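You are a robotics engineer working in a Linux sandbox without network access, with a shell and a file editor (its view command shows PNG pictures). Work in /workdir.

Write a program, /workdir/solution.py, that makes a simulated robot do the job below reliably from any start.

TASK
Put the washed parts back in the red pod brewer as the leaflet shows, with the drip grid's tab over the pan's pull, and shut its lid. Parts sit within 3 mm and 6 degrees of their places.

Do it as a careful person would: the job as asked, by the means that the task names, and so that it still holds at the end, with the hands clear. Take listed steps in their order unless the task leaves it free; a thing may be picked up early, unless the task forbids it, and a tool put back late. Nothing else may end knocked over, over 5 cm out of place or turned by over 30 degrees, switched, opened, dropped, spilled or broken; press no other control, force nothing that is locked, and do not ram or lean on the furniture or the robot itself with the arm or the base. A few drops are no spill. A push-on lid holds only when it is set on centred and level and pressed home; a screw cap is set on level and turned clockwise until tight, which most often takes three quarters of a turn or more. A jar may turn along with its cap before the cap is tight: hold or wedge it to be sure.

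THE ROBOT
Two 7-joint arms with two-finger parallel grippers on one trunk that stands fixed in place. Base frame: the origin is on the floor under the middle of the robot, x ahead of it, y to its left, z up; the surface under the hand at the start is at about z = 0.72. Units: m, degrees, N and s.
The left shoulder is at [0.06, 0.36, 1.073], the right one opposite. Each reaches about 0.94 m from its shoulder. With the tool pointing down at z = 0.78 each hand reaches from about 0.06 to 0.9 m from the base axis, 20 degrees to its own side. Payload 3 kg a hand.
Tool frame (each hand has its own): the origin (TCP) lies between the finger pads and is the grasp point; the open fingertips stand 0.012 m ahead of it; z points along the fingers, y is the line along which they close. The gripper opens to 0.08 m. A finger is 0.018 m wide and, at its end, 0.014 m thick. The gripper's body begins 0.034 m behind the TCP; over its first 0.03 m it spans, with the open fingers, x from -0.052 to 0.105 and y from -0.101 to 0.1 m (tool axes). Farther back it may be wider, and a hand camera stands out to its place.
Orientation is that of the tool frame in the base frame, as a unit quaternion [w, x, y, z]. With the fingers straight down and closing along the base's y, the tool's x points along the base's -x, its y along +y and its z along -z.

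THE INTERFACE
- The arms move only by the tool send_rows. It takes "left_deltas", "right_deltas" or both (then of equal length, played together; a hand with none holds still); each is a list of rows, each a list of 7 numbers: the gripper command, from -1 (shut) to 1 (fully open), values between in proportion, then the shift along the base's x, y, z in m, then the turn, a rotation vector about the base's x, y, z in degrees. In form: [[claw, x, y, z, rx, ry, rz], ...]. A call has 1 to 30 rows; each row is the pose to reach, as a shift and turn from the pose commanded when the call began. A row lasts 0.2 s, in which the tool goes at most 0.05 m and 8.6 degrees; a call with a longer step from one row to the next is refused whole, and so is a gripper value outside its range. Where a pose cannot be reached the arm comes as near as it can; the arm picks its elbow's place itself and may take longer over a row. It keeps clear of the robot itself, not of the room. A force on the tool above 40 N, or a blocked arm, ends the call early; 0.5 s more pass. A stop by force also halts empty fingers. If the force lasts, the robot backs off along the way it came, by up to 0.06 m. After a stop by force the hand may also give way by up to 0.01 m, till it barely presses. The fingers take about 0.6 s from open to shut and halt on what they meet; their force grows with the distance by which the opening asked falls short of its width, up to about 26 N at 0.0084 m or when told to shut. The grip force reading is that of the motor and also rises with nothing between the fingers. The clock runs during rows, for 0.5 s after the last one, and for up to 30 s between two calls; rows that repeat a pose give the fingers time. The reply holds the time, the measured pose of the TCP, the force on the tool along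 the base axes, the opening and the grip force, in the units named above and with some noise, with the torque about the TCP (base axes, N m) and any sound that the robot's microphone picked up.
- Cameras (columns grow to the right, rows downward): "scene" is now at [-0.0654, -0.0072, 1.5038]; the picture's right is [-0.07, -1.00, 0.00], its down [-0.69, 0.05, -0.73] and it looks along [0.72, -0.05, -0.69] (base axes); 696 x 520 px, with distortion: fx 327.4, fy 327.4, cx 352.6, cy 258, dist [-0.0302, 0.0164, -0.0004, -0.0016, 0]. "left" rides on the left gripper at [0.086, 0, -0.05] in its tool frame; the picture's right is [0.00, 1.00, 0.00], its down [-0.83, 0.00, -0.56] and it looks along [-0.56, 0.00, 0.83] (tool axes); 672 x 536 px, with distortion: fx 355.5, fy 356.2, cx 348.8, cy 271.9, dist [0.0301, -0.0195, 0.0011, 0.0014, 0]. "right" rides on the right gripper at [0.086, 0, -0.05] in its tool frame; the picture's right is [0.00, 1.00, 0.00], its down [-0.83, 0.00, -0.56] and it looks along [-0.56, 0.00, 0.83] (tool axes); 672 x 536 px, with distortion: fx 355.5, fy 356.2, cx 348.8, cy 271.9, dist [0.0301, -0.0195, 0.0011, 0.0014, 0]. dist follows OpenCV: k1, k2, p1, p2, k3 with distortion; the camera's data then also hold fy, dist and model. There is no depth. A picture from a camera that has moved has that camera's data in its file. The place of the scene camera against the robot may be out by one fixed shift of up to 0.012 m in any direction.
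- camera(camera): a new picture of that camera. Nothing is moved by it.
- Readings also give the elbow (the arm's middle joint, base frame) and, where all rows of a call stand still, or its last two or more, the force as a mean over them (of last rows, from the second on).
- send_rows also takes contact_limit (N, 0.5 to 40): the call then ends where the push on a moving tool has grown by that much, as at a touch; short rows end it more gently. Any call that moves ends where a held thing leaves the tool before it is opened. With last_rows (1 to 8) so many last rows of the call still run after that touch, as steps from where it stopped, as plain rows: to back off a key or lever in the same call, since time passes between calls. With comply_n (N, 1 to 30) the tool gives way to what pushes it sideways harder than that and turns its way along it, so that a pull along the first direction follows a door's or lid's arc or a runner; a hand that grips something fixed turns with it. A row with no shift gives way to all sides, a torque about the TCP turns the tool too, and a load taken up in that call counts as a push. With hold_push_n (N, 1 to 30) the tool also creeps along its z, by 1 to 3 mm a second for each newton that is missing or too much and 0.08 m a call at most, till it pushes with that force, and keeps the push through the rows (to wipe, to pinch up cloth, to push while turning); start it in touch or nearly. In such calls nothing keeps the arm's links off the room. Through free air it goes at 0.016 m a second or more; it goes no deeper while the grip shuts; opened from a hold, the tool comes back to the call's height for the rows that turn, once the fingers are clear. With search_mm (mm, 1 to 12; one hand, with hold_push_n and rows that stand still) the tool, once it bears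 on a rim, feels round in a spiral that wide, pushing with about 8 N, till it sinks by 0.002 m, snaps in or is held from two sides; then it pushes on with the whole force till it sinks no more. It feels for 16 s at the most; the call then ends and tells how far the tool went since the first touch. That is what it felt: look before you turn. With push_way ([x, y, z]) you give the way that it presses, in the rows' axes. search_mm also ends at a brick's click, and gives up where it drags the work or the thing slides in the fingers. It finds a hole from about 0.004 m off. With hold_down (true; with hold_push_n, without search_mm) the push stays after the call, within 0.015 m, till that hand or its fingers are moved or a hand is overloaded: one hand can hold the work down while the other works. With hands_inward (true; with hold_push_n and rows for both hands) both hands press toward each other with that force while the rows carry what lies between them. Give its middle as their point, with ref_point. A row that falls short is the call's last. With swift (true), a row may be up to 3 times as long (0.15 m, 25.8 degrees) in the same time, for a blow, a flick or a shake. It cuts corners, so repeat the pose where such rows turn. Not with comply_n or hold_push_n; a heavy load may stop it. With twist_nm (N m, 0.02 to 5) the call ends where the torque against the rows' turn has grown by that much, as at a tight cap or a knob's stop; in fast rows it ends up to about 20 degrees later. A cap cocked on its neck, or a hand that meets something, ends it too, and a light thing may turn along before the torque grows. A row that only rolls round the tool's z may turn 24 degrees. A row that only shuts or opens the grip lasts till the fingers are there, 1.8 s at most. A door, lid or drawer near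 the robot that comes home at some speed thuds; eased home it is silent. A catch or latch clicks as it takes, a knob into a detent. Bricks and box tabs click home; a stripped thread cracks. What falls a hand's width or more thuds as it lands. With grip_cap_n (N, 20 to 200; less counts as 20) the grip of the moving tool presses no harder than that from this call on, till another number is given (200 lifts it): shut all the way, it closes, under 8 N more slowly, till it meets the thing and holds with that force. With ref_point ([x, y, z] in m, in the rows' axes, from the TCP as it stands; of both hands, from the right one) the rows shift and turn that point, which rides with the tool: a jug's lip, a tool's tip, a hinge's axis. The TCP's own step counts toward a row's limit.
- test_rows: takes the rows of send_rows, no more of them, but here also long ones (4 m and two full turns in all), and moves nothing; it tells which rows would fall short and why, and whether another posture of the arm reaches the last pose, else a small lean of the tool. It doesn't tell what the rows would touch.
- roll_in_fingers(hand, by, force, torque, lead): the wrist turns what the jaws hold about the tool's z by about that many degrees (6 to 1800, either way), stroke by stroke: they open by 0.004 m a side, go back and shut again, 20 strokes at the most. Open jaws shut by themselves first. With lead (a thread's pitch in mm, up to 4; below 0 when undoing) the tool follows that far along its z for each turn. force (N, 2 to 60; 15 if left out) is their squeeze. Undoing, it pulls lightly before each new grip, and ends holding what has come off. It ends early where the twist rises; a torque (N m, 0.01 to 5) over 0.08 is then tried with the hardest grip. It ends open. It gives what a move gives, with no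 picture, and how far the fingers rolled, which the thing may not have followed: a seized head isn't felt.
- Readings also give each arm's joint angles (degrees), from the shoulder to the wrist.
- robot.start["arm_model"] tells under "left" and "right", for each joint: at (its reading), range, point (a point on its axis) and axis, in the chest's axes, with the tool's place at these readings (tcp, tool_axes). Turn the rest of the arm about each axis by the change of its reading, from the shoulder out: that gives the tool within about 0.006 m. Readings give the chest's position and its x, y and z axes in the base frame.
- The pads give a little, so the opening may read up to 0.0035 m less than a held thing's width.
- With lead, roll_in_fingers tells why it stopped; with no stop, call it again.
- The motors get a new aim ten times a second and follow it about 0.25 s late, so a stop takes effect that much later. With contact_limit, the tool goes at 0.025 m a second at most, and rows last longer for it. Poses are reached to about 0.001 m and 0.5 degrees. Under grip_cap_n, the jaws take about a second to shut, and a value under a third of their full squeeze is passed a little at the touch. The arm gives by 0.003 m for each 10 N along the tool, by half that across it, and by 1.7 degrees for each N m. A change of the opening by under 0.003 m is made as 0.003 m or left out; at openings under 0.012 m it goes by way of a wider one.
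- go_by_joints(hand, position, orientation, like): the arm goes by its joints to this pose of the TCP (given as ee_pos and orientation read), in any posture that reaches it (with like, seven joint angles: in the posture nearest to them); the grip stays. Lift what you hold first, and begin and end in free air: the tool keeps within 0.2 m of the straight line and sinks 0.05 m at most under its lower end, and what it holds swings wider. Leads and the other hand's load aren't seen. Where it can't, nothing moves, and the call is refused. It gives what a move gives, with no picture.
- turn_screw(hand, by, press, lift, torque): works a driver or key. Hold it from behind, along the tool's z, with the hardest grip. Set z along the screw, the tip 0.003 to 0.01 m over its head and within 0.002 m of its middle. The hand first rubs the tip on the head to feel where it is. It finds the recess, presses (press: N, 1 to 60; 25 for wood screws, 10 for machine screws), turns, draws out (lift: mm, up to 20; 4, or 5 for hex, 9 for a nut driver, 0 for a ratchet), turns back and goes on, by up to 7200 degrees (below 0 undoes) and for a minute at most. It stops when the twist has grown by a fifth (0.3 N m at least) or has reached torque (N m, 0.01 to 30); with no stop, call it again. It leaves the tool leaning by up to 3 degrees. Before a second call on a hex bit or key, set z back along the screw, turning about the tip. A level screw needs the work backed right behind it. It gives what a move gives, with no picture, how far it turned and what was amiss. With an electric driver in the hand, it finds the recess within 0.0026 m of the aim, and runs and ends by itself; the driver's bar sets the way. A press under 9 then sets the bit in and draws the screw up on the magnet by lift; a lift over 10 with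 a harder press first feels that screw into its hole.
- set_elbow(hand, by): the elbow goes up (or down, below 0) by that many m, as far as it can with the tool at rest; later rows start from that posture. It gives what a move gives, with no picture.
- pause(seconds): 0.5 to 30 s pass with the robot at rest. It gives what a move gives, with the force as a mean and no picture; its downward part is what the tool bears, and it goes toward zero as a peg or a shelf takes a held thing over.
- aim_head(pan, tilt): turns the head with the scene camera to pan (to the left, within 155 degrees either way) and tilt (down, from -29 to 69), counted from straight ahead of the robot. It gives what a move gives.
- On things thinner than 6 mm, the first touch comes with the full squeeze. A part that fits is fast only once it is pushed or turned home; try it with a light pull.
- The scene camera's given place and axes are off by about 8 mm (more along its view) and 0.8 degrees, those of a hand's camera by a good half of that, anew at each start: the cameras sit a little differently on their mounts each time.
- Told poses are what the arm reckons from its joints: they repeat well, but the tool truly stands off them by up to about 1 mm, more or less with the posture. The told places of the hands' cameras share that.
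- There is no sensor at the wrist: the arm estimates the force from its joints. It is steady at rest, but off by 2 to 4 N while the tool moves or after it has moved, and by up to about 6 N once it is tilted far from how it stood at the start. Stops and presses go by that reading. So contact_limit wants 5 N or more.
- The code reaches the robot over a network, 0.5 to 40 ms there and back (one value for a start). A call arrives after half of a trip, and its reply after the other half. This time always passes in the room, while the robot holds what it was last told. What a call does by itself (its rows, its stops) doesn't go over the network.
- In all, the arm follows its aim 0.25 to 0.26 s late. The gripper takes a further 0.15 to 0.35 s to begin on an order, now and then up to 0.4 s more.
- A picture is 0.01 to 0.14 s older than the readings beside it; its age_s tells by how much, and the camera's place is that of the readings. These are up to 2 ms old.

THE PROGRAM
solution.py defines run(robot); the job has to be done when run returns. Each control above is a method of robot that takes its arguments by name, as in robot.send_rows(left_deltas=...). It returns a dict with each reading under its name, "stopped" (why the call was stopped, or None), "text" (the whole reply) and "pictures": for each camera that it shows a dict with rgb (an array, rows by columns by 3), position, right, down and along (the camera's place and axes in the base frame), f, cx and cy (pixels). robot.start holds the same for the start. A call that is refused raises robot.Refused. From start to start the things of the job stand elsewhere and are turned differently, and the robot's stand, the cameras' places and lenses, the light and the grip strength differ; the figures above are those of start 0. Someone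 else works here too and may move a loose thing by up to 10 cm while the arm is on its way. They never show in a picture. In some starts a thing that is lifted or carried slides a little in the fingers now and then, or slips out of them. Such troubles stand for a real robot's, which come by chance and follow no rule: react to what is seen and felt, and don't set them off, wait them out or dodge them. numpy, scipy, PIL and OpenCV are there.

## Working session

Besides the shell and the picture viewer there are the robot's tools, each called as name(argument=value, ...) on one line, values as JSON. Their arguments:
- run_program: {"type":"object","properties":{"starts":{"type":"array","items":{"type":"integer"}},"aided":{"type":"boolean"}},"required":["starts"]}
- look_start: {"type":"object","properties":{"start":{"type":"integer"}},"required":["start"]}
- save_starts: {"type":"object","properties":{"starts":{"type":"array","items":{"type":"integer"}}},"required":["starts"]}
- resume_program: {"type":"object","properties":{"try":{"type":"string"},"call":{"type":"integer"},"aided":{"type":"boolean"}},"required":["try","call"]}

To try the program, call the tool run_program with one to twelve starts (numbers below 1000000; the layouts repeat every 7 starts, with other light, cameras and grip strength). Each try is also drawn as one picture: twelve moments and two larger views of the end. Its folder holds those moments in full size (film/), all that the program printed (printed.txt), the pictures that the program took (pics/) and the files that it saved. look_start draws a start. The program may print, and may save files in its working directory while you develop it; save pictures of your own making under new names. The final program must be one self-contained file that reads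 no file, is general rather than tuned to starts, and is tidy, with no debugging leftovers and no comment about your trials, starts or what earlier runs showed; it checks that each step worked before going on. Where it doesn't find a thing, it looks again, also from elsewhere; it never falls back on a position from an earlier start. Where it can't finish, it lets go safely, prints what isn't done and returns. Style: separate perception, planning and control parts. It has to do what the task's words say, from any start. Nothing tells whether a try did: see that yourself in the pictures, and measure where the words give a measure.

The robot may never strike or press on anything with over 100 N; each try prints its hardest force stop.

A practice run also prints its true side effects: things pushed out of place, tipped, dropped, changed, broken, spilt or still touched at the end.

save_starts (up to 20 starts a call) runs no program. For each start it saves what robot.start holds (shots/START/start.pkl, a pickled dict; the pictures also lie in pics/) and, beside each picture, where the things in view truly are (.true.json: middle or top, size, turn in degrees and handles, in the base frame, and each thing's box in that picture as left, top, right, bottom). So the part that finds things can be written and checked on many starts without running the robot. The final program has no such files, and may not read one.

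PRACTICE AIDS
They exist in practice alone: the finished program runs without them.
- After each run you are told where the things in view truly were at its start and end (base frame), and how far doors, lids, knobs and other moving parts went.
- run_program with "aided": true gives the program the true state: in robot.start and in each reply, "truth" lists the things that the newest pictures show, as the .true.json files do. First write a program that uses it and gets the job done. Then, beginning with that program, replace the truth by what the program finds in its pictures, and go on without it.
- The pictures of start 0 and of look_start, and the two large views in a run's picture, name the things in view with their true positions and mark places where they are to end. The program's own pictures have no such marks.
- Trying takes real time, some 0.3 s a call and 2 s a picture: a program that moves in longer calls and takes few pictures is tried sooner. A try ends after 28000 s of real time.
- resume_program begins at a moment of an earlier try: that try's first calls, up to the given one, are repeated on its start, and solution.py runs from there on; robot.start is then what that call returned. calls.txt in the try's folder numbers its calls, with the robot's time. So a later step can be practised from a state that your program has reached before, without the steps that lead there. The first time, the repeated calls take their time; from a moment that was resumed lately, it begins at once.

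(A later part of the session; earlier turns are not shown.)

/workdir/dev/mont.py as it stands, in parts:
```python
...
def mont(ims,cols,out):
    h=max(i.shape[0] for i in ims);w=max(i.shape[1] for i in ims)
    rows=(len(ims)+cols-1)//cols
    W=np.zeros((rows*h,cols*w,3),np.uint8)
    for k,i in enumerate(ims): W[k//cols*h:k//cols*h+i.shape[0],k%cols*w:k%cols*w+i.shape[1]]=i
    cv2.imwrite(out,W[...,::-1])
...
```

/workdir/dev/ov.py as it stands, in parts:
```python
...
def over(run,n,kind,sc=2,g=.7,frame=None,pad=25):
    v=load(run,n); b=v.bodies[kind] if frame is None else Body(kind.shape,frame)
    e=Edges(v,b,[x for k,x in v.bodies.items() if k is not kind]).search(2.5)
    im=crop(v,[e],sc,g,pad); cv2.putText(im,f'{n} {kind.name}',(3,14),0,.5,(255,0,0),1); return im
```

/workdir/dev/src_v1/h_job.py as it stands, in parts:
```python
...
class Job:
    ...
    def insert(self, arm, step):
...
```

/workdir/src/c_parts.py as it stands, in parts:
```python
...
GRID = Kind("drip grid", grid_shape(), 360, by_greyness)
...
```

run_program(starts=[2,3,4,5], aided=true)

```text
start 2: the program ran to its end; ended at 284 s after 163 calls; force stops 0; side effects: pb grid is still touched; picture: runs/017_start2/film.png
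truly, at the start (base frame, m): red pod brewer middle [0.679, -0.072, 0.833], turned -102.0 degrees; pod holder middle [0.588, 0.085, 0.752], turned -95.0 degrees; slim water tank middle [0.896, -0.402, 0.8], turned -109.0 degrees; water filter middle [0.643, -0.306, 0.793], turned -77.0 degrees; tank cover middle [0.759, -0.269, 0.733], turned 14.0 degrees; black drip pan middle [0.739, 0.191, 0.733], turned -99.0 degrees; drip grid middle [0.833, 0.331, 0.73], turned -62.0 degrees; red pod brewer lid middle [0.716, -0.043, 0.992], turned to 105.0 degrees (shut 0.0, open 105.0)
truly, at the end (base frame, m): red pod brewer middle [0.679, -0.072, 0.833], turned -102.0 degrees; pod holder middle [0.647, 0.344, 0.752], turned -94.0 degrees; slim water tank middle [0.896, -0.402, 0.8], turned -109.0 degrees; water filter middle [0.643, -0.306, 0.793], turned -77.0 degrees; tank cover middle [0.759, -0.269, 0.733], turned 14.0 degrees; black drip pan middle [0.621, -0.023, 0.745], turned -103.0 degrees; drip grid middle [0.708, 0.426, 0.997], turned -110.0 degrees; red pod brewer lid middle [0.716, -0.043, 0.992], turned to 105.0 degrees (shut 0.0, open 105.0)
truly, parts that move: red pod brewer lid turns from 0 (shut) to 105 (open) degrees: 105 at the start, 105 to 105 on the way, 105 at the end
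0.2  0.3  1.3] tilt 0.2/0
[v27 t=155] (brewer 0.87 [ 0.5 -0.4 -1.6]) held 0.84 0.97 0.97 hold [-0.7  0.  -0.2  0.2 -0.1 -0.2] at [-0.1 -0.4  2.9  0.3 -0.6  0.2] ERR [0.3 0.1 0.9] tilt 0.7/2
stage [0. 0. 0.] False [-0.2  2.3  2.3] [-0.1 -0.4  2.9  0.3 -0.6  0.2]
[v28 t=156] (brewer 0.87 [ 0.5 -0.4 -1.6]) held 0.87 0.89 0.89 hold [-1.   0.1 -0.2  0.2 -0.1 -0.4] at [ 1.4  0.7  9.5 -0.1 -0.2  0.1] ERR [0.  0.8 1.6] tilt 0.2/1
TROUBLE drip grid the drip grid has turned too far in the fingers

PLAN drip grid at (0.7272,0.1832,0.7216) yaw 0.0 tilt 0: ('drip grid', 'left', 'w 0.032 heading 0 lean 28 stop', None) 0.1s
[v29 t=171] follow drip grid True 0.93 [-0.8 -0.1  0.1 -0.6]
[v30 t=173] follow drip grid True 0.85 [-1.9  0.1 -0.2 -0. ]
gap 0.0313 0.032
[v31 t=185] (brewer 0.87 [ 0.5 -0.4 -1.6]) held 0.86 0.93 0.93 hold [-1.2 -0.1  1.4 -0.1 -0.1 -0.1] at [-12.9  -0.7  21.4   0.1   0.1  -0.3] ERR [-0.2  0.4  1.4] tilt 0.1/0
TROUBLE drip grid the drip grid has turned too far in the fingers

PLAN drip grid at (0.7272,0.1832,0.7216) yaw 0.0 tilt 0: ('drip grid', 'left', 'w 0.032 heading 0 lean 28 stop', None) 0.1s
[v32 t=200] follow drip grid True 0.92 [ 0.3  0.8 -0.   0.1]
[v33 t=202] follow drip grid True 0.84 [-2.2 -0.  -0.2 -0. ]
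gap 0.0313 0.032
[v34 t=215] (brewer 0.88 [ 0.4 -0.4 -1.6]) held 0.84 0.94 0.94 hold [-2.4 -0.1  0.6 -0.2  0.2 -0.3] at [-13.3  -0.8  21.3   0.1  -0.   -0. ] ERR [-0.7 -0.6  1.3] tilt 0.1/0
TROUBLE drip grid the drip grid has turned too far in the fingers

PLAN drip grid at (0.7272,0.1832,0.7216) yaw 0.0 tilt 0: ('drip grid', 'left', 'w 0.032 heading 0 lean 28 stop', None) 0.1s
[v35 t=229] follow drip grid True 0.93 [-0.4  1.   0.1  0. ]
[v36 t=232] follow drip grid True 0.85 [-2.  -0.1 -0.1 -0. ]
gap 0.0313 0.032
[v37 t=244] (brewer 0.87 [ 0.4 -0.4 -1.6]) held 0.85 0.93 0.93 hold [-2.7 -0.1  0.2  0.1 -0.2  0.1] at [-12.9  -0.5  21.2  -0.1  -0.1  -0.3] ERR [-0.2 -0.4  1.3] tilt 0.2/0
TROUBLE drip grid the drip grid has turned too far in the fingers

PLAN drip grid at (0.7272,0.1832,0.7216) yaw 0.0 tilt 0: ('drip grid', 'left', 'w 0.032 heading 0 lean 28 stop', None) 0.1s
[v38 t=258] follow drip grid True 0.92 [0.3 0.6 0.2 0.1]
[v39 t=261] follow drip grid True 0.85 [-2.7 -0.2 -0.3 -0.1]
gap 0.0313 0.032
[v40 t=273] (brewer 0.87 [ 0.5 -0.4 -1.6]) held 0.85 0.94 0.94 hold [-2.9 -0.2  0.5  0.1 -0.   0.2] at [-12.3  -0.8  21.8  -0.1  -0.1  -0.2] ERR [-0.7  0.2  1.8] tilt 0.1/0
TROUBLE drip grid the drip grid has turned too far in the fingers

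start 3: the program ran to its end; ended at 413 s after 228 calls; force stops 0; side effects: none; picture: runs/017_start3/film.png
truly, at the start (base frame, m): red pod brewer middle [0.695, -0.084, 0.833], turned -98.0 degrees; pod holder middle [0.621, 0.108, 0.752], turned -101.0 degrees; slim water tank middle [0.725, -0.427, 0.8], turned -71.0 degrees; water filter middle [0.663, -0.326, 0.793], turned -111.0 degrees; tank cover middle [0.839, -0.3, 0.733], turned 5.0 degrees; black drip pan middle [0.764, 0.122, 0.733], turned -104.0 degrees; drip grid middle [0.894, 0.28, 0.73], turned -85.0 degrees; red pod brewer lid middle [0.73, -0.053, 0.992], turned to 105.0 degrees (shut 0.0, open 105.0)
truly, at the end (base frame, m): red pod brewer middle [0.693, -0.083, 0.833], turned -98.0 degrees; slim water tank middle [0.725, -0.147, 0.812], turned -98.0 degrees; water filter middle [0.725, -0.148, 0.809], turned -78.0 degrees; tank cover middle [0.724, -0.147, 0.898], turned 82.0 degrees; black drip pan middle [0.632, -0.038, 0.745], turned -98.0 degrees; drip grid middle [0.645, -0.039, 0.762], turned -99.0 degrees; red pod brewer lid middle [0.661, -0.043, 0.939], turned to 0.0 degrees (shut 0.0, open 105.0)
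truly, parts that move: red pod brewer lid turns from 0 (shut) to 105 (open) degrees: 105 at the start, 0 to 105 on the way, 0 at the end
.3 tilt 162 heading 82 stretch 0.588 [1.4, 32.6, 16.1, 97.3, 11.7, 44.2, -75.0] >>
[v48 t=308] (brewer 0.86 [ 0.   0.5 -0.2]) placed tank cover 0.95 [-0.3 -0.7  0.2  0.3  0.1 -0.4] ERR [-1.3  1.  -0.6] tilt 0.4/0
   flat 0.87 [-0.3 -0.5  0.   0.   0.  -0.3]

PLAN pod holder at (0.6209,0.1089,0.7201) yaw -0.5 tilt 0: ('pod holder', 'left', 'w 0.051 heading -15 lean 15 stop', None) 0.4s
[v49 t=318] follow pod holder True 1.00 [-0.1  0.3 -0.1 -0. ]
[v50 t=320] follow pod holder True 1.00 [-0.2 -0.2  0.5 -0.2]
gap 0.0502 0.051
[v51 t=333] (brewer 0.83 [ 0.2 -0.3  0.5]) held 0.54 0.91 0.91 hold [-0.1  0.5 -0.2  0.1  0.2 -0.3] at [-0.5  0.6 68.6 -0.3 -0.6  0.1] ERR [-1.3  1.2  1. ] tilt 0.5/1
[v52 t=334] (brewer 0.81 [-0.  -0.3  0.1]) held 0.87 0.87 0.87 hold [-0.1  0.5 -0.2  0.1  0.2 -0.3] at [-0.1  0.4 56.6  0.2  0.2  0.1] ERR [-0.6  0.4  1.2] tilt 0.0/0
[v53 t=338] (brewer 0.73 [-0.2  0.2  0.3]) held 0.87 0.87 0.87 hold [-0.1  0.5 -0.2  0.1  0.2 -0.3] at [ 0.  -0.2  8.3  0.2  0.2  0.1] ERR [-0.6  1.   1.2] tilt 0.0/0
stage [0. 0. 8.] False [1.4 0.1 1.8] [-0.1 -0.   8.6  0.2  0.2  0.1]
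tamp touch -0.7844120121996978 [2.3 0.6 4.7]
tamp 12 -1.0844120121997758 [ 0.8  1.7 12.5]
<<short left 6 mm 0.1 deg goal (0.6696,-0.0439,0.9608) yaw 171.7 tilt 165 heading -8 stretch 0.601 [38.3, 32.4, -4.5, 94.0, -6.4, 40.3, 30.9] >>
[v54 t=355] (brewer 0.76 [ 0.1 -0.  -0.6]) placed pod holder 0.98 [ 0.  -0.1  0.2  0.   0.2  0. ] ERR [-0.5  1.1  0.5] tilt 0.2/0
   flat 0.98 [ 0.4 -0.1  0.   0.   0.  -0. ]
[v55 t=361] track 0.78 [-0.7 -0.2 -0.  -0.   0.   0. ]
lid 0.67 105.51944415307888
met False
lid gap 0.0438 [ 1.7 -0.2  2.3]
lid 90 False [ 5.3 -2.6 -1.1] 0.0438 [-0.8 -0.4  1.   0.  -0.6 -0.1]
lid 70 False [ 7.  -4.2 -1.6] 0.0438 [ 0.5 -0.2  0.4  0.  -0.1 -0.1]
lid 45 False [ 8.2 -2.8 -0.9] 0.0438 [-0.2  0.9  0.1  0.2  0.1 -0. ]
lid 20 False [4.6 3.  2.8] 0.0438 [-1.4  0.5 -1.4 -0.1 -0.  -0.1]
lid 10 False [2.5 2.8 4.3] 0.0438 [ 0.2 -0.2 -0.8 -0.2  0.3 -0.1]
lid 4 False [1.  1.4 4.1] 0.0438 [ 0.6 -0.1 -0.6 -0.4 -0.4 -0.1]
<< 387.2 ['heard: thud'] >>
True [0.3 0.8 2.9] [-0.6 -0.1  1.4]
lid press 12 [-0.7  1.1  8.6] [-0.6 -0.1  1.3]
lid press 25 [-0.1  1.5 24.1] [-0.5 -0.1  1.2]
<<short left 10 mm 0.6 deg goal (0.5646,-0.0290,0.9703) yaw 171.9 tilt 126 heading -8 stretch 0.432 [106.3, 47.9, -75.7, 130.0, -39.0, -13.7, 89.8] >>
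[v56 t=405] track 0.76 [-1.9  0.7  0.1 -0.   0.   0.1]
lid 0.86 0.18684208619701856
SHUT True
UNWIND left [-47.2, 36.8, 75.8, 107.3, -17.7, 50.1, -51.9]

start 4: the program ran to its end; ended at 406 s after 255 calls; force stops 0; side effects: pb cover is still touched; picture: runs/017_start4/film.png
truly, at the start (base frame, m): red pod brewer middle [0.714, -0.038, 0.833], turned -78.0 degrees; pod holder middle [0.733, 0.121, 0.752], turned -91.0 degrees; slim water tank middle [0.835, -0.437, 0.8], turned -80.0 degrees; water filter middle [0.717, -0.214, 0.793], turned -69.0 degrees; tank cover middle [0.915, -0.229, 0.733], turned -3.0 degrees; black drip pan middle [0.679, 0.223, 0.733], turned -91.0 degrees; drip grid middle [0.84, 0.257, 0.73], turned -65.0 degrees; red pod brewer lid middle [0.736, 0.004, 0.992], turned to 105.0 degrees (shut 0.0, open 105.0)
truly, at the end (base frame, m): red pod brewer middle [0.728, -0.029, 0.833], turned -72.0 degrees; pod holder middle [0.733, 0.121, 0.752], turned -91.0 degrees; slim water tank middle [0.785, -0.071, 0.812], turned -72.0 degrees; water filter middle [0.785, -0.071, 0.809], turned -9.0 degrees; tank cover middle [0.664, -0.441, 1.018], turned 20.0 degrees; black drip pan middle [0.653, -0.016, 0.745], turned -72.0 degrees; drip grid middle [0.666, -0.012, 0.762], turned -73.0 degrees; red pod brewer lid middle [0.746, 0.014, 0.992], turned to 105.0 degrees (shut 0.0, open 105.0)
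truly, parts that move: red pod brewer lid turns from 0 (shut) to 105 (open) degrees: 105 at the start, 105 to 105 on the way, 105 at the end
r 0.01 [0.6 0.  0.3]) held 0.62 0.62 0.62 hold [-1.4  0.1 -0.7  0.   0.  -0. ] at [ 1.6  1.  11.5 -0.1  0.1  0. ] ERR [-0.8  1.1 -0.9] tilt 0.0/0
[v72 t=375] (brewer 0.01 [-0.3 -0.  -0.3]) held 0.64 0.62 0.62 hold [-1.4  0.1 -0.7  0.   0.  -0. ] at [ 0.8  1.6  7.4 -0.1  0.1  0.1] ERR [-0.8  0.6 -0.1] tilt 0.0/0
stage [ 1.41  1.41 -1.  ] True [-0.1 -0.6  0.1] [ 0.8  1.6  7.4 -0.1  0.1  0.1]
[v73 t=377] (brewer 0.01 [0.6 0.  0.2]) held 0.6 0.6 0.6 hold [-1.4  0.1 -0.7  0.   0.  -0. ] at [ 1.6  0.4 11.5 -0.1  0.1  0.1] ERR [-0.7  0.6  0. ] tilt 0.0/0
[v74 t=379] (brewer 0.04 [ 0.6 -0.   0.6]) held 0.6 0.62 0.62 hold [-1.4  0.1 -0.7  0.   0.  -0. ] at [-0.9 -1.1 12.2 -0.1  0.1  0.1] ERR [-0.9  0.6 -0.2] tilt 0.0/0
[v75 t=381] (brewer 0.03 [ 0.   0.1 -0.4]) held 0.67 0.65 0.65 hold [-1.4  0.1 -0.7  0.   0.  -0. ] at [-1.9 -0.8  7.3 -0.1  0.1  0.1] ERR [-0.9  1.6 -0.2] tilt 0.0/0
stage [-1.41 -1.41 -1.  ] True [ 0.8 -1.8  1. ] [-1.9 -0.8  7.3 -0.1  0.1  0.1]
[v76 t=382] (brewer 0.02 [ 0.3 -0.1  0.6]) held 0.56 0.56 0.56 hold [-1.4  0.1 -0.7  0.   0.  -0. ] at [-1.2 -1.3 11.9 -0.1  0.1  0.1] ERR [-1.1  1.3 -0.5] tilt 0.0/0
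[v77 t=384] (brewer 0.02 [0.6 0.  0.3]) held 0.62 0.62 0.62 hold [-1.4  0.1 -0.7  0.   0.  -0. ] at [-0.6  0.7 11.7 -0.1  0.1  0. ] ERR [-0.9  1.4 -0.7] tilt 0.0/0
[v78 t=386] (brewer 0.02 [ 0.6 -0.   0.6]) held 0.63 0.63 0.63 hold [-1.4  0.1 -0.7  0.   0.  -0. ] at [-1.9  2.2 12.4 -0.1  0.1  0.1] ERR [-0.5  0.6 -0. ] tilt 0.0/0
[v79 t=388] (brewer 0.02 [ 0.6 -0.   0.7]) held 0.61 0.61 0.61 hold [-1.4  0.1 -0.7  0.   0.  -0. ] at [-1.3  1.3 12.4 -0.1  0.1  0.1] ERR [-0.7  0.8 -0.1] tilt 0.0/0
[v80 t=390] (brewer 0.04 [ 0.7  0.5 -0.5]) held 0.64 0.62 0.62 hold [-1.4  0.1 -0.7  0.   0.  -0. ] at [-1.2  0.8  7.5 -0.1  0.1  0.1] ERR [-0.5  1.4  0. ] tilt 0.0/0
stage [-1.41  1.41 -1.  ] True [-0.7 -0.2  2.1] [-1.2  0.8  7.5 -0.1  0.1  0.1]
[v81 t=391] (brewer 0.03 [0.6 0.3 0.5]) held 0.63 0.61 0.61 hold [-1.4  0.1 -0.7  0.   0.  -0. ] at [-2.   1.2 11.8 -0.1  0.1  0.1] ERR [-0.5  0.6 -0.6] tilt 0.0/0
[v82 t=393] (brewer 0.01 [0.5 0.  0.1]) held 0.6 0.6 0.6 hold [-1.4  0.1 -0.7  0.   0.  -0. ] at [ 1.6 -1.1 12.1 -0.1  0.1  0. ] ERR [-0.4  1.1 -0.3] tilt 0.0/0
[v83 t=395] (brewer 0.02 [-0.2  0.1 -0. ]) held 0.68 0.68 0.68 hold [-1.4  0.1 -0.7  0.   0.  -0. ] at [ 2.  -1.4  7.5 -0.1  0.1  0.1] ERR [-1.   0.9  0. ] tilt 0.0/0
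stage [ 1.41 -1.41 -1.  ] True [ 2.  -0.7  0. ] [ 2.  -1.4  7.5 -0.1  0.1  0.1]
TROUBLE tank cover the tank cover does not go in

start 5: the program ran to its end; ended at 475 s after 259 calls; force stops 0; side effects: none; picture: runs/017_start5/film.png
truly, at the start (base frame, m): red pod brewer middle [0.704, -0.041, 0.833], turned -74.0 degrees; pod holder middle [0.632, 0.13, 0.752], turned -78.0 degrees; slim water tank middle [0.868, -0.406, 0.8], turned -82.0 degrees; water filter middle [0.666, -0.281, 0.793], turned -121.0 degrees; tank cover middle [0.775, -0.283, 0.733], turned -26.0 degrees; black drip pan middle [0.648, 0.262, 0.733], turned -104.0 degrees; drip grid middle [0.83, 0.17, 0.73], turned -73.0 degrees; red pod brewer lid middle [0.723, 0.002, 0.992], turned to 105.0 degrees (shut 0.0, open 105.0)
truly, at the end (base frame, m): red pod brewer middle [0.703, -0.041, 0.833], turned -74.0 degrees; slim water tank middle [0.758, -0.086, 0.812], turned -74.0 degrees; water filter middle [0.758, -0.086, 0.809], turned -59.0 degrees; tank cover middle [0.758, -0.085, 0.898], turned 106.0 degrees; black drip pan middle [0.629, -0.026, 0.745], turned -74.0 degrees; drip grid middle [0.642, -0.023, 0.762], turned -74.0 degrees; red pod brewer lid middle [0.658, -0.017, 0.939], turned to -0.0 degrees (shut 0.0, open 105.0)
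truly, parts that move: red pod brewer lid turns from 0 (shut) to 105 (open) degrees: 105 at the start, 0 to 105 on the way, -0 at the end
] (brewer 0.02 [ 0.3  0.2 -0.1]) held 0.69 0.96 0.96 hold [-0.3  0.5  0.5 -0.3 -0.1  0.2] at [ 106.8  249.8 -128.4    0.2   -0.2  -16. ] ERR [ 0.5  0.4 -0.1] tilt 0.0/0

PLAN pod holder at (0.6948,0.2526,0.7203) yaw 0.0 tilt 0: ('pod holder', 'left', 'w 0.051 heading 0 lean 15 stop', None) 0.5s
[v55 t=380] follow pod holder True 1.00 [-0.7 -0.3 -0.1 -0.2]
[v56 t=382] follow pod holder True 1.00 [-0.2  0.  -0.2  0. ]
gap 0.0502 0.051
[v57 t=398] (brewer 0.89 [ 0.5  1.  -0.6]) held 0.43 0.89 0.89 hold [-0.   0.5 -0.1 -0.2  0.1  0.3] at [-0.5 -1.5 69.5 -0.1 -0.4 -0.1] ERR [-0.4 -0.1  0.4] tilt 0.0/0
[v58 t=400] (brewer 0.83 [0.4 0.1 0.1]) held 0.86 0.86 0.86 hold [-0.   0.5 -0.1 -0.2  0.1  0.3] at [ 0.8  0.4 57.3 -0.1 -0.4 -0.1] ERR [0.6 0.4 0.3] tilt 0.0/0
[v59 t=401] (brewer 0.85 [-0.2  0.  -0. ]) held 0.88 0.88 0.88 hold [-0.   0.5 -0.1 -0.2  0.1  0.3] at [-0.6 -0.3 57.2 -0.1 -0.4 -0.1] ERR [0.3 0.3 0.2] tilt 0.0/0
[v60 t=405] (brewer 0.72 [ 0.1 -0.2  0.3]) held 0.75 0.74 0.74 hold [-0.   0.5 -0.1 -0.2  0.1  0.3] at [-0.1 -0.4  8.  -0.1 -0.4 -0.1] ERR [0.  0.1 0.3] tilt 0.0/0
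stage [0. 0. 8.] False [ 0.5  1.9 -0.2] [-0.  -0.6  8.3 -0.1 -0.4 -0.1]
tamp touch 0.013431818581488564 [-0.5  1.2  5.7]
tamp 12 -0.1865681814184894 [-0.1  2.3 11.8]
<<short left 8 mm 0.3 deg goal (0.6670,-0.0142,0.9611) yaw -163.9 tilt 165 heading 16 stretch 0.595 [40.0, 31.1, -7.6, 95.4, -10.5, 44.3, 56.7] >>
[v61 t=422] (brewer 0.74 [-0.   0.1 -0.2]) placed pod holder 0.99 [-0.9 -0.2  0.1  0.1  0.1  0. ] ERR [0.4 0.1 0.3] tilt 0.1/0
   flat 0.98 [-0.6 -0.2  0.   0.  -0.  -0. ]
[v62 t=428] track 0.8 [ 0.  -0.4  0.5  0.  -0.  -0. ]
lid 0.79 105.19199331503046
met False
lid gap 0.0438 [0.  1.7 0.4]
lid 90 False [ 4.2  0.6 -0.2] 0.044 [-1.7 -0.2  1.1 -0.  -0.5  0.2]
lid 70 False [ 4.9  2.3 -1.2] 0.044 [ 0.3  0.1  0.1 -0.2 -0.   0. ]
lid 45 False [ 6.7  1.  -0.9] 0.044 [-0.7  0.2  0.2  0.1  0.   0.1]
lid 20 False [5.3 2.2 2.4] 0.044 [-0.8  0.1 -0.4  0.1  0.1  0. ]
lid 10 False [5.7 1.1 3.3] 0.0438 [ 0.   0.1 -0.2 -0.1 -0.4 -0.1]
lid 4 False [4.3 4.5 3.8] 0.044 [ 0.3 -0.2  0.1 -0.1  0.1 -0. ]
<< 455.0 ['heard: thud'] >>
True [2.  4.8 2.3] [-0.  -0.1  2.5]
lid press 12 [ 4.6  5.1 12.7] [-0.1 -0.2  2.3]
lid press 25 [ 3.1  6.4 23.5] [-0.1 -0.2  2. ]
<<short left 10 mm 0.5 deg goal (0.5657,-0.0430,0.9720) yaw -163.6 tilt 126 heading 16 stretch 0.482 [81.4, 24.1, -38.6, 117.6, -65.6, 35.1, 118.0] >>
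[v63 t=470] track 0.78 [-1.5 -0.  -0.1  0.  -0.   0.3]
lid 0.88 0.1668982480544466
SHUT True
```

```bash
cd /workdir; for s in 2 3 4 5; do echo == $s; grep -n -E 'TROUBLE|<<|UNWIND|PLAN|placed|calib|False 0|find' runs/017_start$s/printed.txt | cut -c1-220 | head -60; done
```

```text
== 2
1:[v1 t=8] find brewer 0.66 (0.6833,-0.0359,0.7208) yaw -11.7 tilt 0 2.0s
3:[v2 t=14] [v3 t=18] [v4 t=22] [v5 t=25] calib [0.83, 0.89, 0.82, 0.93, 0.97] [ 1.29  0.07  6.75 -0.14 -0.15  0.62] 0.23
4:find water tank 1.00 (0.8957,-0.4022,0.7202) yaw -18.8 tilt 0 2.0s
5:find water filter 0.99 (0.6447,-0.3063,0.7196) yaw 0.1 tilt 0 0.6s
6:find tank cover 1.00 (0.7594,-0.2694,0.7198) yaw -76.1 tilt 0 1.4s
7:[v6 t=37] [v7 t=43] [v8 t=46] [v9 t=50] [v10 t=53] calib [0.78, 0.89, 0.88, 0.88, 0.99] [-0.63  1.    6.27  0.    0.22 -0.38] 0.37
8:find drip pan 0.99 (0.7512,0.1895,0.7215) yaw -8.8 tilt 0 3.4s
9:find drip grid 0.97 (0.8333,0.3308,0.7217) yaw 28.2 tilt 0 5.4s
10:find pod holder 1.00 (0.5884,0.0847,0.7214) yaw -0.8 tilt 0 0.6s
12:PLAN drip pan at (0.7512,0.1895,0.7215) yaw -8.8 tilt 0: ('pod holder', 'left', 'w 0.051 heading -1 lean 15 stop', '(0.6472,0.3432,0.7216) yaw 0.0 tilt 0') 1.9s
18:PLAN drip pan at (0.7512,0.1895,0.7215) yaw -8.8 tilt 0: ('drip pan', 'left', 'w 0.031 heading -9 lean 18 stop', None) 0.1s
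29:[v21 t=126] (brewer 0.31 [-0.1 -0.1 -0.1]) [v22 t=126] (brewer 0.87 [ 0.4 -0.5 -1.6]) placed drip pan 1.0 [-0.1  0.2 -0.  -0.3  0.1 -0.2] ERR [0.3 0.  1.3] tilt 0.3/0
32:PLAN drip grid at (0.8333,0.3308,0.7217) yaw 28.2 tilt 0: ('drip grid', 'left', 'w 0.032 heading 28 lean 28 stop', None) 0.1s
41:TROUBLE drip grid the drip grid has turned too far in the fingers
43:PLAN drip grid at (0.7272,0.1832,0.7216) yaw 0.0 tilt 0: ('drip grid', 'left', 'w 0.032 heading 0 lean 28 stop', None) 0.1s
48:TROUBLE drip grid the drip grid has turned too far in the fingers
50:PLAN drip grid at (0.7272,0.1832,0.7216) yaw 0.0 tilt 0: ('drip grid', 'left', 'w 0.032 heading 0 lean 28 stop', None) 0.1s
55:TROUBLE drip grid the drip grid has turned too far in the fingers
57:PLAN drip grid at (0.7272,0.1832,0.7216) yaw 0.0 tilt 0: ('drip grid', 'left', 'w 0.032 heading 0 lean 28 stop', None) 0.1s
62:TROUBLE drip grid the drip grid has turned too far in the fingers
64:PLAN drip grid at (0.7272,0.1832,0.7216) yaw 0.0 tilt 0: ('drip grid', 'left', 'w 0.032 heading 0 lean 28 stop', None) 0.1s
69:TROUBLE drip grid the drip grid has turned too far in the fingers
== 3
1:[v1 t=9] find brewer 0.40 (0.7016,-0.0530,0.7198) yaw -7.2 tilt 0 1.9s
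3:[v2 t=16] [v3 t=19] [v4 t=22] [v5 t=26] calib [0.89, 0.88, 0.79, 0.93, 0.88] [ -0.09  -1.71 -10.72  -0.12   0.35   0.15] 0.34
4:find water tank 0.85 (0.7236,-0.4247,0.7197) yaw 17.3 tilt 0 2.1s
5:find water filter 0.99 (0.6629,-0.3252,0.7196) yaw 0.2 tilt 0 0.6s
6:find tank cover 1.00 (0.8374,-0.2990,0.7198) yaw -85.3 tilt 0 1.4s
7:[v6 t=38] [v7 t=43] [v8 t=46] [v9 t=50] [v10 t=53] calib [0.85, 0.95, 0.93, 0.95, 0.95] [ 1.06 -0.74  0.79 -0.21  0.2  -0.13] 0.28
8:find drip pan 1.00 (0.7753,0.1194,0.7201) yaw -14.1 tilt 0 3.2s
9:find drip grid 0.98 (0.8938,0.2807,0.7205) yaw 4.9 tilt 0 5.4s
10:find pod holder 1.00 (0.6209,0.1089,0.7201) yaw -0.5 tilt 0 0.6s
12:PLAN drip pan at (0.7753,0.1194,0.7201) yaw -14.1 tilt 0: ('drip pan', 'left', 'w 0.031 heading -14 lean 18 stop', None) 0.1s
23:[v18 t=101] (brewer 0.35 [ 0.2 -0.1  0.4]) [v19 t=101] (brewer 0.9 [ 0.5 -0.  -0.1]) placed drip pan 0.93 [-0.1  0.4  0.4 -0.5 -0.1 -0.4] ERR [-0.5  0.2  0.4] tilt 0.5/0
26:PLAN drip grid at (0.8938,0.2807,0.7205) yaw 4.9 tilt 0: ('drip grid', 'left', 'w 0.032 heading 5 lean 28 stop', None) 0.1s
31:TROUBLE drip grid the drip grid has turned too far in the fingers
33:PLAN drip grid at (0.6991,0.2921,0.7203) yaw 0.0 tilt 0: ('drip grid', 'left', 'w 0.032 heading -0 lean 28 stop', None) 0.1s
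41:[v28 t=174] (brewer 0.63 [-0.1 -0.2  0.4]) [v29 t=174] (brewer 0.9 [ 0.5  0.  -0.4]) placed drip grid 0.94 [-0.5  0.4 -0.1 -0.1  0.2 -0.3] ERR [-1.7  0.7  0.2] tilt 0.2/0
44:PLAN water tank at (0.7236,-0.4247,0.7197) yaw 17.3 tilt 0: ('water tank', 'right', 'w 0.003 heading 107 lean 15 stop', None) 0.1s
45:UNWIND left [70.1, 39.7, -29.7, 121.1, 12.5, 1.2, 28.8]
53:[v35 t=214] (brewer 0.86 [ 0.1  0.1 -0.1]) placed water tank 0.86 [ 0.5 -0.6 -0.4 -0.3 -0.2 -0.6] ERR [-0.6  0.6 -0.5] tilt 0.3/0
56:PLAN water filter at (0.6629,-0.3252,0.7196) yaw 0.2 tilt 0: ('water filter', 'right', 'w 0.02 heading 45 lean 15 stop', None) 0.7s
68:<<short right 9 mm 0.3 deg goal (0.7273,-0.1407,0.9107) yaw -98.0 tilt 165 heading 82 stretch 0.592 [4.9, 35.4, 12.8, 96.3, 9.4, 43.2, -73.5] >>
69:[v42 t=264] (brewer 0.86 [ 0.2 -0.   0.1]) placed water filter 0.5 [ 0.5  0.4 -2.   0.   0.   0. ] ERR [-1.   2.6 -2.1] tilt 0.2/0
72:PLAN tank cover at (0.8374,-0.2990,0.7198) yaw -85.3 tilt 0: ('tank cover', 'right', 'w 0.047 heading 5 lean 18 stop', None) 0.1s
82:<<short right 8 mm 0.2 deg goal (0.7263,-0.1412,0.9409) yaw -98.3 tilt 162 heading 82 stretch 0.588 [1.4, 32.6, 16.1, 97.3, 11.7, 44.2, -75.0] >>
83:[v48 t=308] (brewer 0.86 [ 0.   0.5 -0.2]) placed tank cover 0.95 [-0.3 -0.7  0.2  0.3  0.1 -0.4] ERR [-1.3  1.  -0.6] tilt 0.4/0
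86:PLAN pod holder at (0.6209,0.1089,0.7201) yaw -0.5 tilt 0: ('pod holder', 'left', 'w 0.051 heading -15 lean 15 stop', None) 0.4s
96:<<short left 6 mm 0.1 deg goal (0.6696,-0.0439,0.9608) yaw 171.7 tilt 165 heading -8 stretch 0.601 [38.3, 32.4, -4.5, 94.0, -6.4, 40.3, 30.9] >>
97:[v54 t=355] (brewer 0.76 [ 0.1 -0.  -0.6]) placed pod holder 0.98 [ 0.  -0.1  0.2  0.   0.2  0. ] ERR [-0.5  1.1  0.5] tilt 0.2/0
109:<< 387.2 ['heard: thud'] >>
113:<<short left 10 mm 0.6 deg goal (0.5646,-0.0290,0.9703) yaw 171.9 tilt 126 heading -8 stretch 0.432 [106.3, 47.9, -75.7, 130.0, -39.0, -13.7, 89.8] >>
117:UNWIND left [-47.2, 36.8, 75.8, 107.3, -17.7, 50.1, -51.9]
== 4
1:[v1 t=9] find brewer 0.72 (0.6994,-0.0036,0.7191) yaw 12.1 tilt 0 1.9s
3:[v2 t=16] [v3 t=20] [v4 t=23] [v5 t=26] calib [0.87, 0.9, 0.85, 0.94, 0.96] [-0.41  4.28 -3.02 -0.29 -0.02 -0.02] 0.24
4:find water tank 0.87 (0.8321,-0.4354,0.7197) yaw 9.1 tilt 0 2.0s
5:find water filter 0.92 (0.7174,-0.2134,0.7194) yaw 0.0 tilt 0 0.6s
6:find tank cover 1.00 (0.9131,-0.2287,0.7197) yaw -92.4 tilt 0 1.5s
7:[v6 t=39] [v7 t=43] [v8 t=46] [v9 t=50] [v10 t=53] calib [0.86, 0.94, 0.91, 0.94, 1.0] [-0.8   5.69  6.17  0.19  0.25 -0.24] 0.2
8:find drip pan 1.00 (0.6908,0.2230,0.7197) yaw -0.8 tilt 0 3.4s
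9:find drip grid 0.98 (0.8388,0.2575,0.7199) yaw 24.8 tilt 0 5.4s
10:find pod holder 1.00 (0.7323,0.1214,0.7196) yaw -0.6 tilt 0 0.7s
12:PLAN drip pan at (0.6908,0.2230,0.7197) yaw -0.8 tilt 0: ('drip pan', 'left', 'w 0.031 heading -1 lean 18 stop', None) 0.1s
14:[v12 t=76] find drip pan 0.84 (0.6974,0.2861,0.7199) yaw -0.7 tilt 0 1.4s
16:TROUBLE drip pan the drip pan has been moved
18:PLAN drip pan at (0.6974,0.2861,0.7199) yaw -0.7 tilt 0: ('drip pan', 'left', 'w 0.031 heading -1 lean 18 stop', None) 0.1s
22:<<stop 95.4 stopped in row 7 (left hand): the held thing left the tool; the commanded pose is now the measured one at [0.571, 0.19, 0.777] >>
23:TROUBLE drip pan the drip pan slipped out of the fingers
24:[v15 t=107] find drip pan 0.99 (0.6680,0.2313,0.7197) yaw -0.3 tilt 0 3.9s
26:PLAN drip pan at (0.6680,0.2313,0.7197) yaw -0.3 tilt 0: ('drip pan', 'left', 'w 0.031 heading -0 lean 18 stop', None) 0.1s
38:[v24 t=149] (brewer 0.33 [ 0.1 -0.2  0.3]) [v25 t=149] (brewer 0.9 [0.2 0.2 0.1]) placed drip pan 0.84 [-0.1 -1.1  0.4 -0.3 -0.1 -0.4] ERR [-0.5 -0.2 -0.3] tilt 0.3/0
41:PLAN drip grid at (0.8388,0.2575,0.7199) yaw 24.8 tilt 0: ('drip grid', 'left', 'w 0.032 heading 25 lean 28 stop', None) 0.1s
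42:UNWIND left [73.7, 43.7, -33.9, 112.7, 18.6, 21.2, 44.9]
50:[v31 t=191] (brewer 0.44 [ 0.1 -0.   0.3]) [v32 t=191] (brewer 0.9 [0.3 0.2 0.1]) placed drip grid 0.96 [-0.   0.1  0.1 -0.1  0.3 -0.2] ERR [-1.3 -0.2 -0.6] tilt 0.3/0
53:PLAN water tank at (0.8321,-0.4354,0.7197) yaw 9.1 tilt 0: ('water tank', 'right', 'w 0.003 heading 99 lean 15 stop', None) 0.1s
54:UNWIND left [77.2, 43.9, -38.3, 115.6, 2.7, 13.7, 59.9]
62:[v38 t=228] (brewer 0.95 [0.1 0.1 0.2]) placed water tank 0.85 [ 0.5 -0.6 -0.5 -0.4 -0.1  0. ] ERR [-1.2  0.9 -0.4] tilt 0.5/0
65:PLAN water filter at (0.7174,-0.2134,0.7194) yaw 0.0 tilt 0: ('water filter', 'right', 'w 0.02 heading 45 lean 15 stop', None) 0.6s
77:<<short right 7 mm 0.2 deg goal (0.7646,-0.0799,0.9107) yaw -77.5 tilt 165 heading 102 stretch 0.663 [10.5, 48.2, 11.8, 72.7, 7.4, 58.0, -87.9] >>
78:[v45 t=280] (brewer 0.82 [0.1 0.1 0. ]) placed water filter 0.56 [ 0.1  0.1 -1.7 -0.2  0.1  0. ] ERR [-1.   1.2 -1.8] tilt 0.2/0
81:PLAN tank cover at (0.9131,-0.2287,0.7197) yaw -92.4 tilt 0: ('tank cover', 'right', 'w 0.047 heading -2 lean 30 stop', None) 0.1s
83:<<short right 10 mm 1.0 deg goal (0.8865,-0.2267,0.7951) yaw 177.5 tilt 150 heading -2 stretch 0.674 [22.4, 66.8, -18.3, 66.5, 17.8, 19.2, 6.9] >>
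84:<<short right 6 mm 0.7 deg goal (0.8865,-0.2267,0.7951) yaw 177.5 tilt 150 heading -2 stretch 0.674 [21.7, 66.8, -17.3, 66.6, 17.8, 19.3, 5.8] >>
85:<<stop 292.9 stopped in row 2 (right hand): the arm was blocked (forearm on something outside); the commanded pose is now t at [0.887, -0.234, 0.809] >>
86:TROUBLE tank cover the right arm stopped: stopped in row 2 (right hand): the arm was blocked (forearm on something outside); the commanded pose is now the measured one
88:PLAN tank cover at (0.9140,-0.2278,0.7190) yaw -92.5 tilt 0: ('tank cover', 'right', 'w 0.047 heading -2 lean 30 stop', None) 0.1s
90:<<short right 6 mm 0.4 deg goal (0.8867,-0.2267,0.7948) yaw 177.5 tilt 150 heading -3 stretch 0.674 [21.5, 66.7, -17.0, 66.8, 16.1, 19.1, 7.3] >>
91:<<short right 4 mm 0.4 deg goal (0.8867,-0.2267,0.7948) yaw 177.5 tilt 150 heading -3 stretch 0.674 [21.7, 66.9, -17.4, 66.8, 16.0, 19.3, 7.8] >>
92:<<short right 3 mm 0.6 deg goal (0.8867,-0.2267,0.7948) yaw 177.5 tilt 150 heading -3 stretch 0.674 [21.6, 66.8, -17.0, 67.0, 16.2, 18.6, 7.4] >>
93:TROUBLE tank cover the right arm fell short
95:PLAN tank cover at (0.9142,-0.2279,0.7187) yaw -92.5 tilt 0: ('tank cover', 'right', 'w 0.047 heading -3 lean 30 stop', None) 0.1s
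96:<<short right 13 mm 1.2 deg goal (0.8867,-0.2267,0.9097) yaw 177.5 tilt 150 heading -3 stretch 0.660 [23.6, 54.2, -18.7, 74.0, 14.0, 25.9, 6.9] >>
98:<<short right 7 mm 0.5 deg goal (0.8867,-0.2266,0.7948) yaw 177.4 tilt 150 heading -3 stretch 0.674 [22.2, 67.0, -18.1, 66.5, 17.7, 19.4, 6.5] >>
99:<<short right 5 mm 0.6 deg goal (0.8867,-0.2266,0.7948) yaw 177.4 tilt 150 heading -3 stretch 0.674 [22.1, 67.0, -17.9, 66.8, 17.9, 19.2, 6.7] >>
100:<<stop 310.0 stopped in row 3 (right hand): the arm was blocked (forearm on something outside); the commanded pose is now t at [0.89, -0.227, 0.8] >>
101:TROUBLE tank cover the right arm stopped: stopped in row 3 (right hand): the arm was blocked (forearm on something outside); the commanded pose is now the measured one
103:PLAN tank cover at (0.9142,-0.2278,0.7186) yaw -92.6 tilt 0: ('tank cover', 'right', 'w 0.047 heading -3 lean 30 stop', None) 0.1s
106:<<stop 316.8 stopped in row 3 (right hand): the arm was blocked; the commanded pose is now the measured one at [0.898, -0.229, 0.787] >>
107:TROUBLE tank cover the right arm stopped: stopped in row 3 (right hand): the arm was blocked; the commanded pose is now the measured one
109:PLAN tank cover at (0.9148,-0.2276,0.7191) yaw -92.5 tilt 0: ('tank cover', 'right', 'w 0.047 heading -3 lean 30 stop', None) 0.1s
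154:TROUBLE tank cover the tank cover does not go in
== 5
1:[v1 t=9] find brewer 0.88 (0.6866,-0.0093,0.7208) yaw 15.8 tilt 0 1.8s
3:[v2 t=16] [v3 t=20] [v4 t=23] [v5 t=26] calib [0.86, 0.9, 0.84, 0.92, 0.96] [ 1.31  4.83  4.18 -0.1   0.08  0.2 ] 0.24
4:find water tank 0.96 (0.8660,-0.4072,0.7208) yaw 7.3 tilt 0 2.1s
5:find water filter 0.84 (0.6665,-0.2822,0.7203) yaw 0.0 tilt 0 0.6s
6:find tank cover 1.00 (0.7742,-0.2839,0.7204) yaw 63.7 tilt 0 1.4s
7:[v6 t=39] [v7 t=43] [v8 t=46] [v9 t=50] [v10 t=53] calib [0.88, 0.97, 0.94, 0.93, 0.99] [ 0.54  0.57 -5.57  0.2   0.08  0.27] 0.19
8:find drip pan 0.99 (0.6610,0.2588,0.7203) yaw -14.0 tilt 0 3.4s
9:find drip grid 0.99 (0.8306,0.1696,0.7204) yaw 16.9 tilt 0 5.6s
10:find pod holder 1.00 (0.6332,0.1297,0.7202) yaw -0.4 tilt 0 0.6s
12:PLAN drip pan at (0.6610,0.2588,0.7203) yaw -14.0 tilt 0: ('drip pan', 'left', 'w 0.031 heading -14 lean 18 stop', None) 0.1s
23:[v18 t=106] (brewer 0.37 [0.3 0.3 0. ]) [v19 t=106] (brewer 0.88 [-0.2 -0.6 -0.1]) placed drip pan 0.81 [-0.  -0.6 -0.3 -0.3  0.1 -0.2] ERR [ 0.1 -0.  -0.3] tilt 0.4/0
26:PLAN drip grid at (0.8306,0.1696,0.7204) yaw 16.9 tilt 0: ('drip grid', 'left', 'w 0.032 heading 17 lean 0 stop', '(0.6948,0.2933,0.7203) yaw 0.0 tilt 0') 0.3s
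27:UNWIND left [74.9, 43.8, -33.9, 112.1, 15.9, 22.3, 52.0]
32:PLAN drip grid at (0.6948,0.2933,0.7203) yaw 0.0 tilt 0: ('drip grid', 'left', 'w 0.032 heading 0 lean 28 stop', None) 0.1s
40:[v27 t=180] (brewer 0.51 [0.4 0.2 0.2]) [v28 t=180] (brewer 0.87 [-0.4 -0.9 -0.5]) placed drip grid 0.97 [-0.3 -0.6 -0.  -0.1  0.3  0.1] ERR [ 0.3  0.1 -0. ] tilt 0.3/0
43:PLAN water tank at (0.8660,-0.4072,0.7208) yaw 7.3 tilt 0: ('water tank', 'right', 'w 0.003 heading 97 lean 15 stop', None) 0.1s
44:UNWIND left [88.2, 50.9, -46.9, 113.2, 25.6, 19.2, 49.1]
52:[v34 t=217] (brewer 0.92 [ 0.3 -0.1 -0.2]) placed water tank 0.75 [ 0.5  0.2 -0.6 -0.2  0.1 -0. ] ERR [ 0.3 -0.8 -0.2] tilt 0.3/0
55:PLAN water filter at (0.6665,-0.2822,0.7203) yaw 0.0 tilt 0: ('water filter', 'right', 'w 0.02 heading 45 lean 15 stop', None) 0.7s
68:<<short right 7 mm 0.3 deg goal (0.7580,-0.0808,0.9111) yaw -74.1 tilt 165 heading 106 stretch 0.660 [6.8, 48.1, 17.1, 73.8, 2.6, 58.7, -88.8] >>
69:[v42 t=271] (brewer 0.8 [0.2 0.  0.1]) placed water filter 0.56 [ 0.1  0.2 -1.8 -0.2  0.2  0. ] ERR [-0.7 -0.2 -1.4] tilt 0.3/0
72:PLAN tank cover at (0.7742,-0.2839,0.7204) yaw 63.7 tilt 0: ('tank cover', 'right', 'w 0.047 heading -26 lean 18 stop', None) 0.1s
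76:<<stop 291.6 stopped in row 10 (right hand): the held thing left the tool; the commanded pose is now the measured one at [0.774, -0.283, 0.935] >>
77:<< 291.6 ['heard: thud'] >>
78:TROUBLE tank cover the tank cover slipped out of the fingers
79:[v45 t=297] find tank cover 1.00 (0.7647,-0.2803,0.7204) yaw 59.2 tilt 0 1.6s
81:PLAN tank cover at (0.7647,-0.2803,0.7204) yaw 59.2 tilt 0: ('tank cover', 'right', 'w 0.047 heading -31 lean 18 stop', None) 0.1s
91:<<short right 7 mm 0.3 deg goal (0.7591,-0.0809,0.9411) yaw -74.4 tilt 162 heading 106 stretch 0.664 [2.7, 47.2, 22.4, 72.7, 1.8, 61.6, -88.2] >>
92:[v51 t=347] (brewer 0.53 [-0.1 -0.3 -0.1]) placed tank cover 0.79 [-0.2 -0.2  0.3  0.3  0.2  0.5] ERR [-0.1 -1.3  0.3] tilt 0.3/0
95:PLAN pod holder at (0.6332,0.1297,0.7202) yaw -0.4 tilt 0: ('pod holder', 'left', 'w 0.051 heading -15 lean 15 stop', None) 0.4s
99:TROUBLE pod holder the left arm has no free way
102:PLAN pod holder at (0.6948,0.2526,0.7203) yaw 0.0 tilt 0: ('pod holder', 'left', 'w 0.051 heading 0 lean 15 stop', None) 0.5s
113:<<short left 8 mm 0.3 deg goal (0.6670,-0.0142,0.9611) yaw -163.9 tilt 165 heading 16 stretch 0.595 [40.0, 31.1, -7.6, 95.4, -10.5, 44.3, 56.7] >>
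114:[v61 t=422] (brewer 0.74 [-0.   0.1 -0.2]) placed pod holder 0.99 [-0.9 -0.2  0.1  0.1  0.1  0. ] ERR [0.4 0.1 0.3] tilt 0.1/0
126:<< 455.0 ['heard: thud'] >>
130:<<short left 10 mm 0.5 deg goal (0.5657,-0.0430,0.9720) yaw -163.6 tilt 126 heading 16 stretch 0.482 [81.4, 24.1, -38.6, 117.6, -65.6, 35.1, 118.0] >>
```

```bash
cd /workdir && sed -n 32,41p runs/017_start2/printed.txt | cut -c1-230; sed -n 95,101p runs/017_start5/printed.txt | cut -c1-230; ls runs/017_start4/film; cat > dev/t1.py <<'E'
import sys; sys.path.insert(0,'/workdir/dev')
from ov import *
run='/workdir/runs/017_start2'
mont([over(run,32,GRID,3,.7),over(run,33,GRID,2.5,.7),over(run,27,GRID,4,.6,pad=50),over(run,35,GRID,3,.6)],2,'/workdir/dev/m.png')
E
python3 dev/t1.py
```

```text
PLAN drip grid at (0.8333,0.3308,0.7217) yaw 28.2 tilt 0: ('drip grid', 'left', 'w 0.032 heading 28 lean 28 stop', None) 0.1s
[v23 t=135] follow drip grid True 0.94 [-0.6  0.1 -0.3 -0. ]
[v24 t=137] follow drip grid True 0.94 [ 0.3 -0.  -0.2  0. ]
gap 0.0315 0.032
[v25 t=152] (brewer 0.87 [ 0.4 -0.4 -1.6]) held 0.94 0.93 0.93 hold [-0.3  0.  -0.1  0.2  0.1 -0.1] at [-15.5   0.1  20.5   0.1  -0.   -0.1] ERR [-0.6  0.8  1.6] tilt 0.1/0
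[v26 t=154] (brewer 0.88 [ 0.4 -0.4 -1.6]) held 0.88 0.89 0.89 hold [-0.4  0.1 -0.2  0.3  0.3  0. ] at [ 0.3 -0.  10.2  0.1  0.2 -0.3] ERR [-0.2  0.3  1.3] tilt 0.2/0
[v27 t=155] (brewer 0.87 [ 0.5 -0.4 -1.6]) held 0.84 0.97 0.97 hold [-0.7  0.  -0.2  0.2 -0.1 -0.2] at [-0.1 -0.4  2.9  0.3 -0.6  0.2] ERR [0.3 0.1 0.9] tilt 0.7/2
stage [0. 0. 0.] False [-0.2  2.3  2.3] [-0.1 -0.4  2.9  0.3 -0.6  0.2]
[v28 t=156] (brewer 0.87 [ 0.5 -0.4 -1.6]) held 0.87 0.89 0.89 hold [-1.   0.1 -0.2  0.2 -0.1 -0.4] at [ 1.4  0.7  9.5 -0.1 -0.2  0.1] ERR [0.  0.8 1.6] tilt 0.2/1
TROUBLE drip grid the drip grid has turned too far in the fingers
PLAN pod holder at (0.6332,0.1297,0.7202) yaw -0.4 tilt 0: ('pod holder', 'left', 'w 0.051 heading -15 lean 15 stop', None) 0.4s
[v52 t=358] follow pod holder True 1.00 [-0.3  0.4 -0.1 -0.3]
[v53 t=360] follow pod holder True 1.00 [-0.4 -0.3  0.2 -0.3]
gap 0.0502 0.051
TROUBLE pod holder the left arm has no free way
[v54 t=371] (brewer 0.02 [ 0.3  0.2 -0.1]) held 0.69 0.96 0.96 hold [-0.3  0.5  0.5 -0.3 -0.1  0.2] at [ 106.8  249.8 -128.4    0.2   -0.2  -16. ] ERR [ 0.5  0.4 -0.1] tilt 0.0/0

00_0s.png
01_23s.png
02_68s.png
03_85s.png
04_107s.png
05_129s.png
06_164s.png
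07_196s.png
08_233s.png
09_280s.png
10_348s.png
11_406s.png
```

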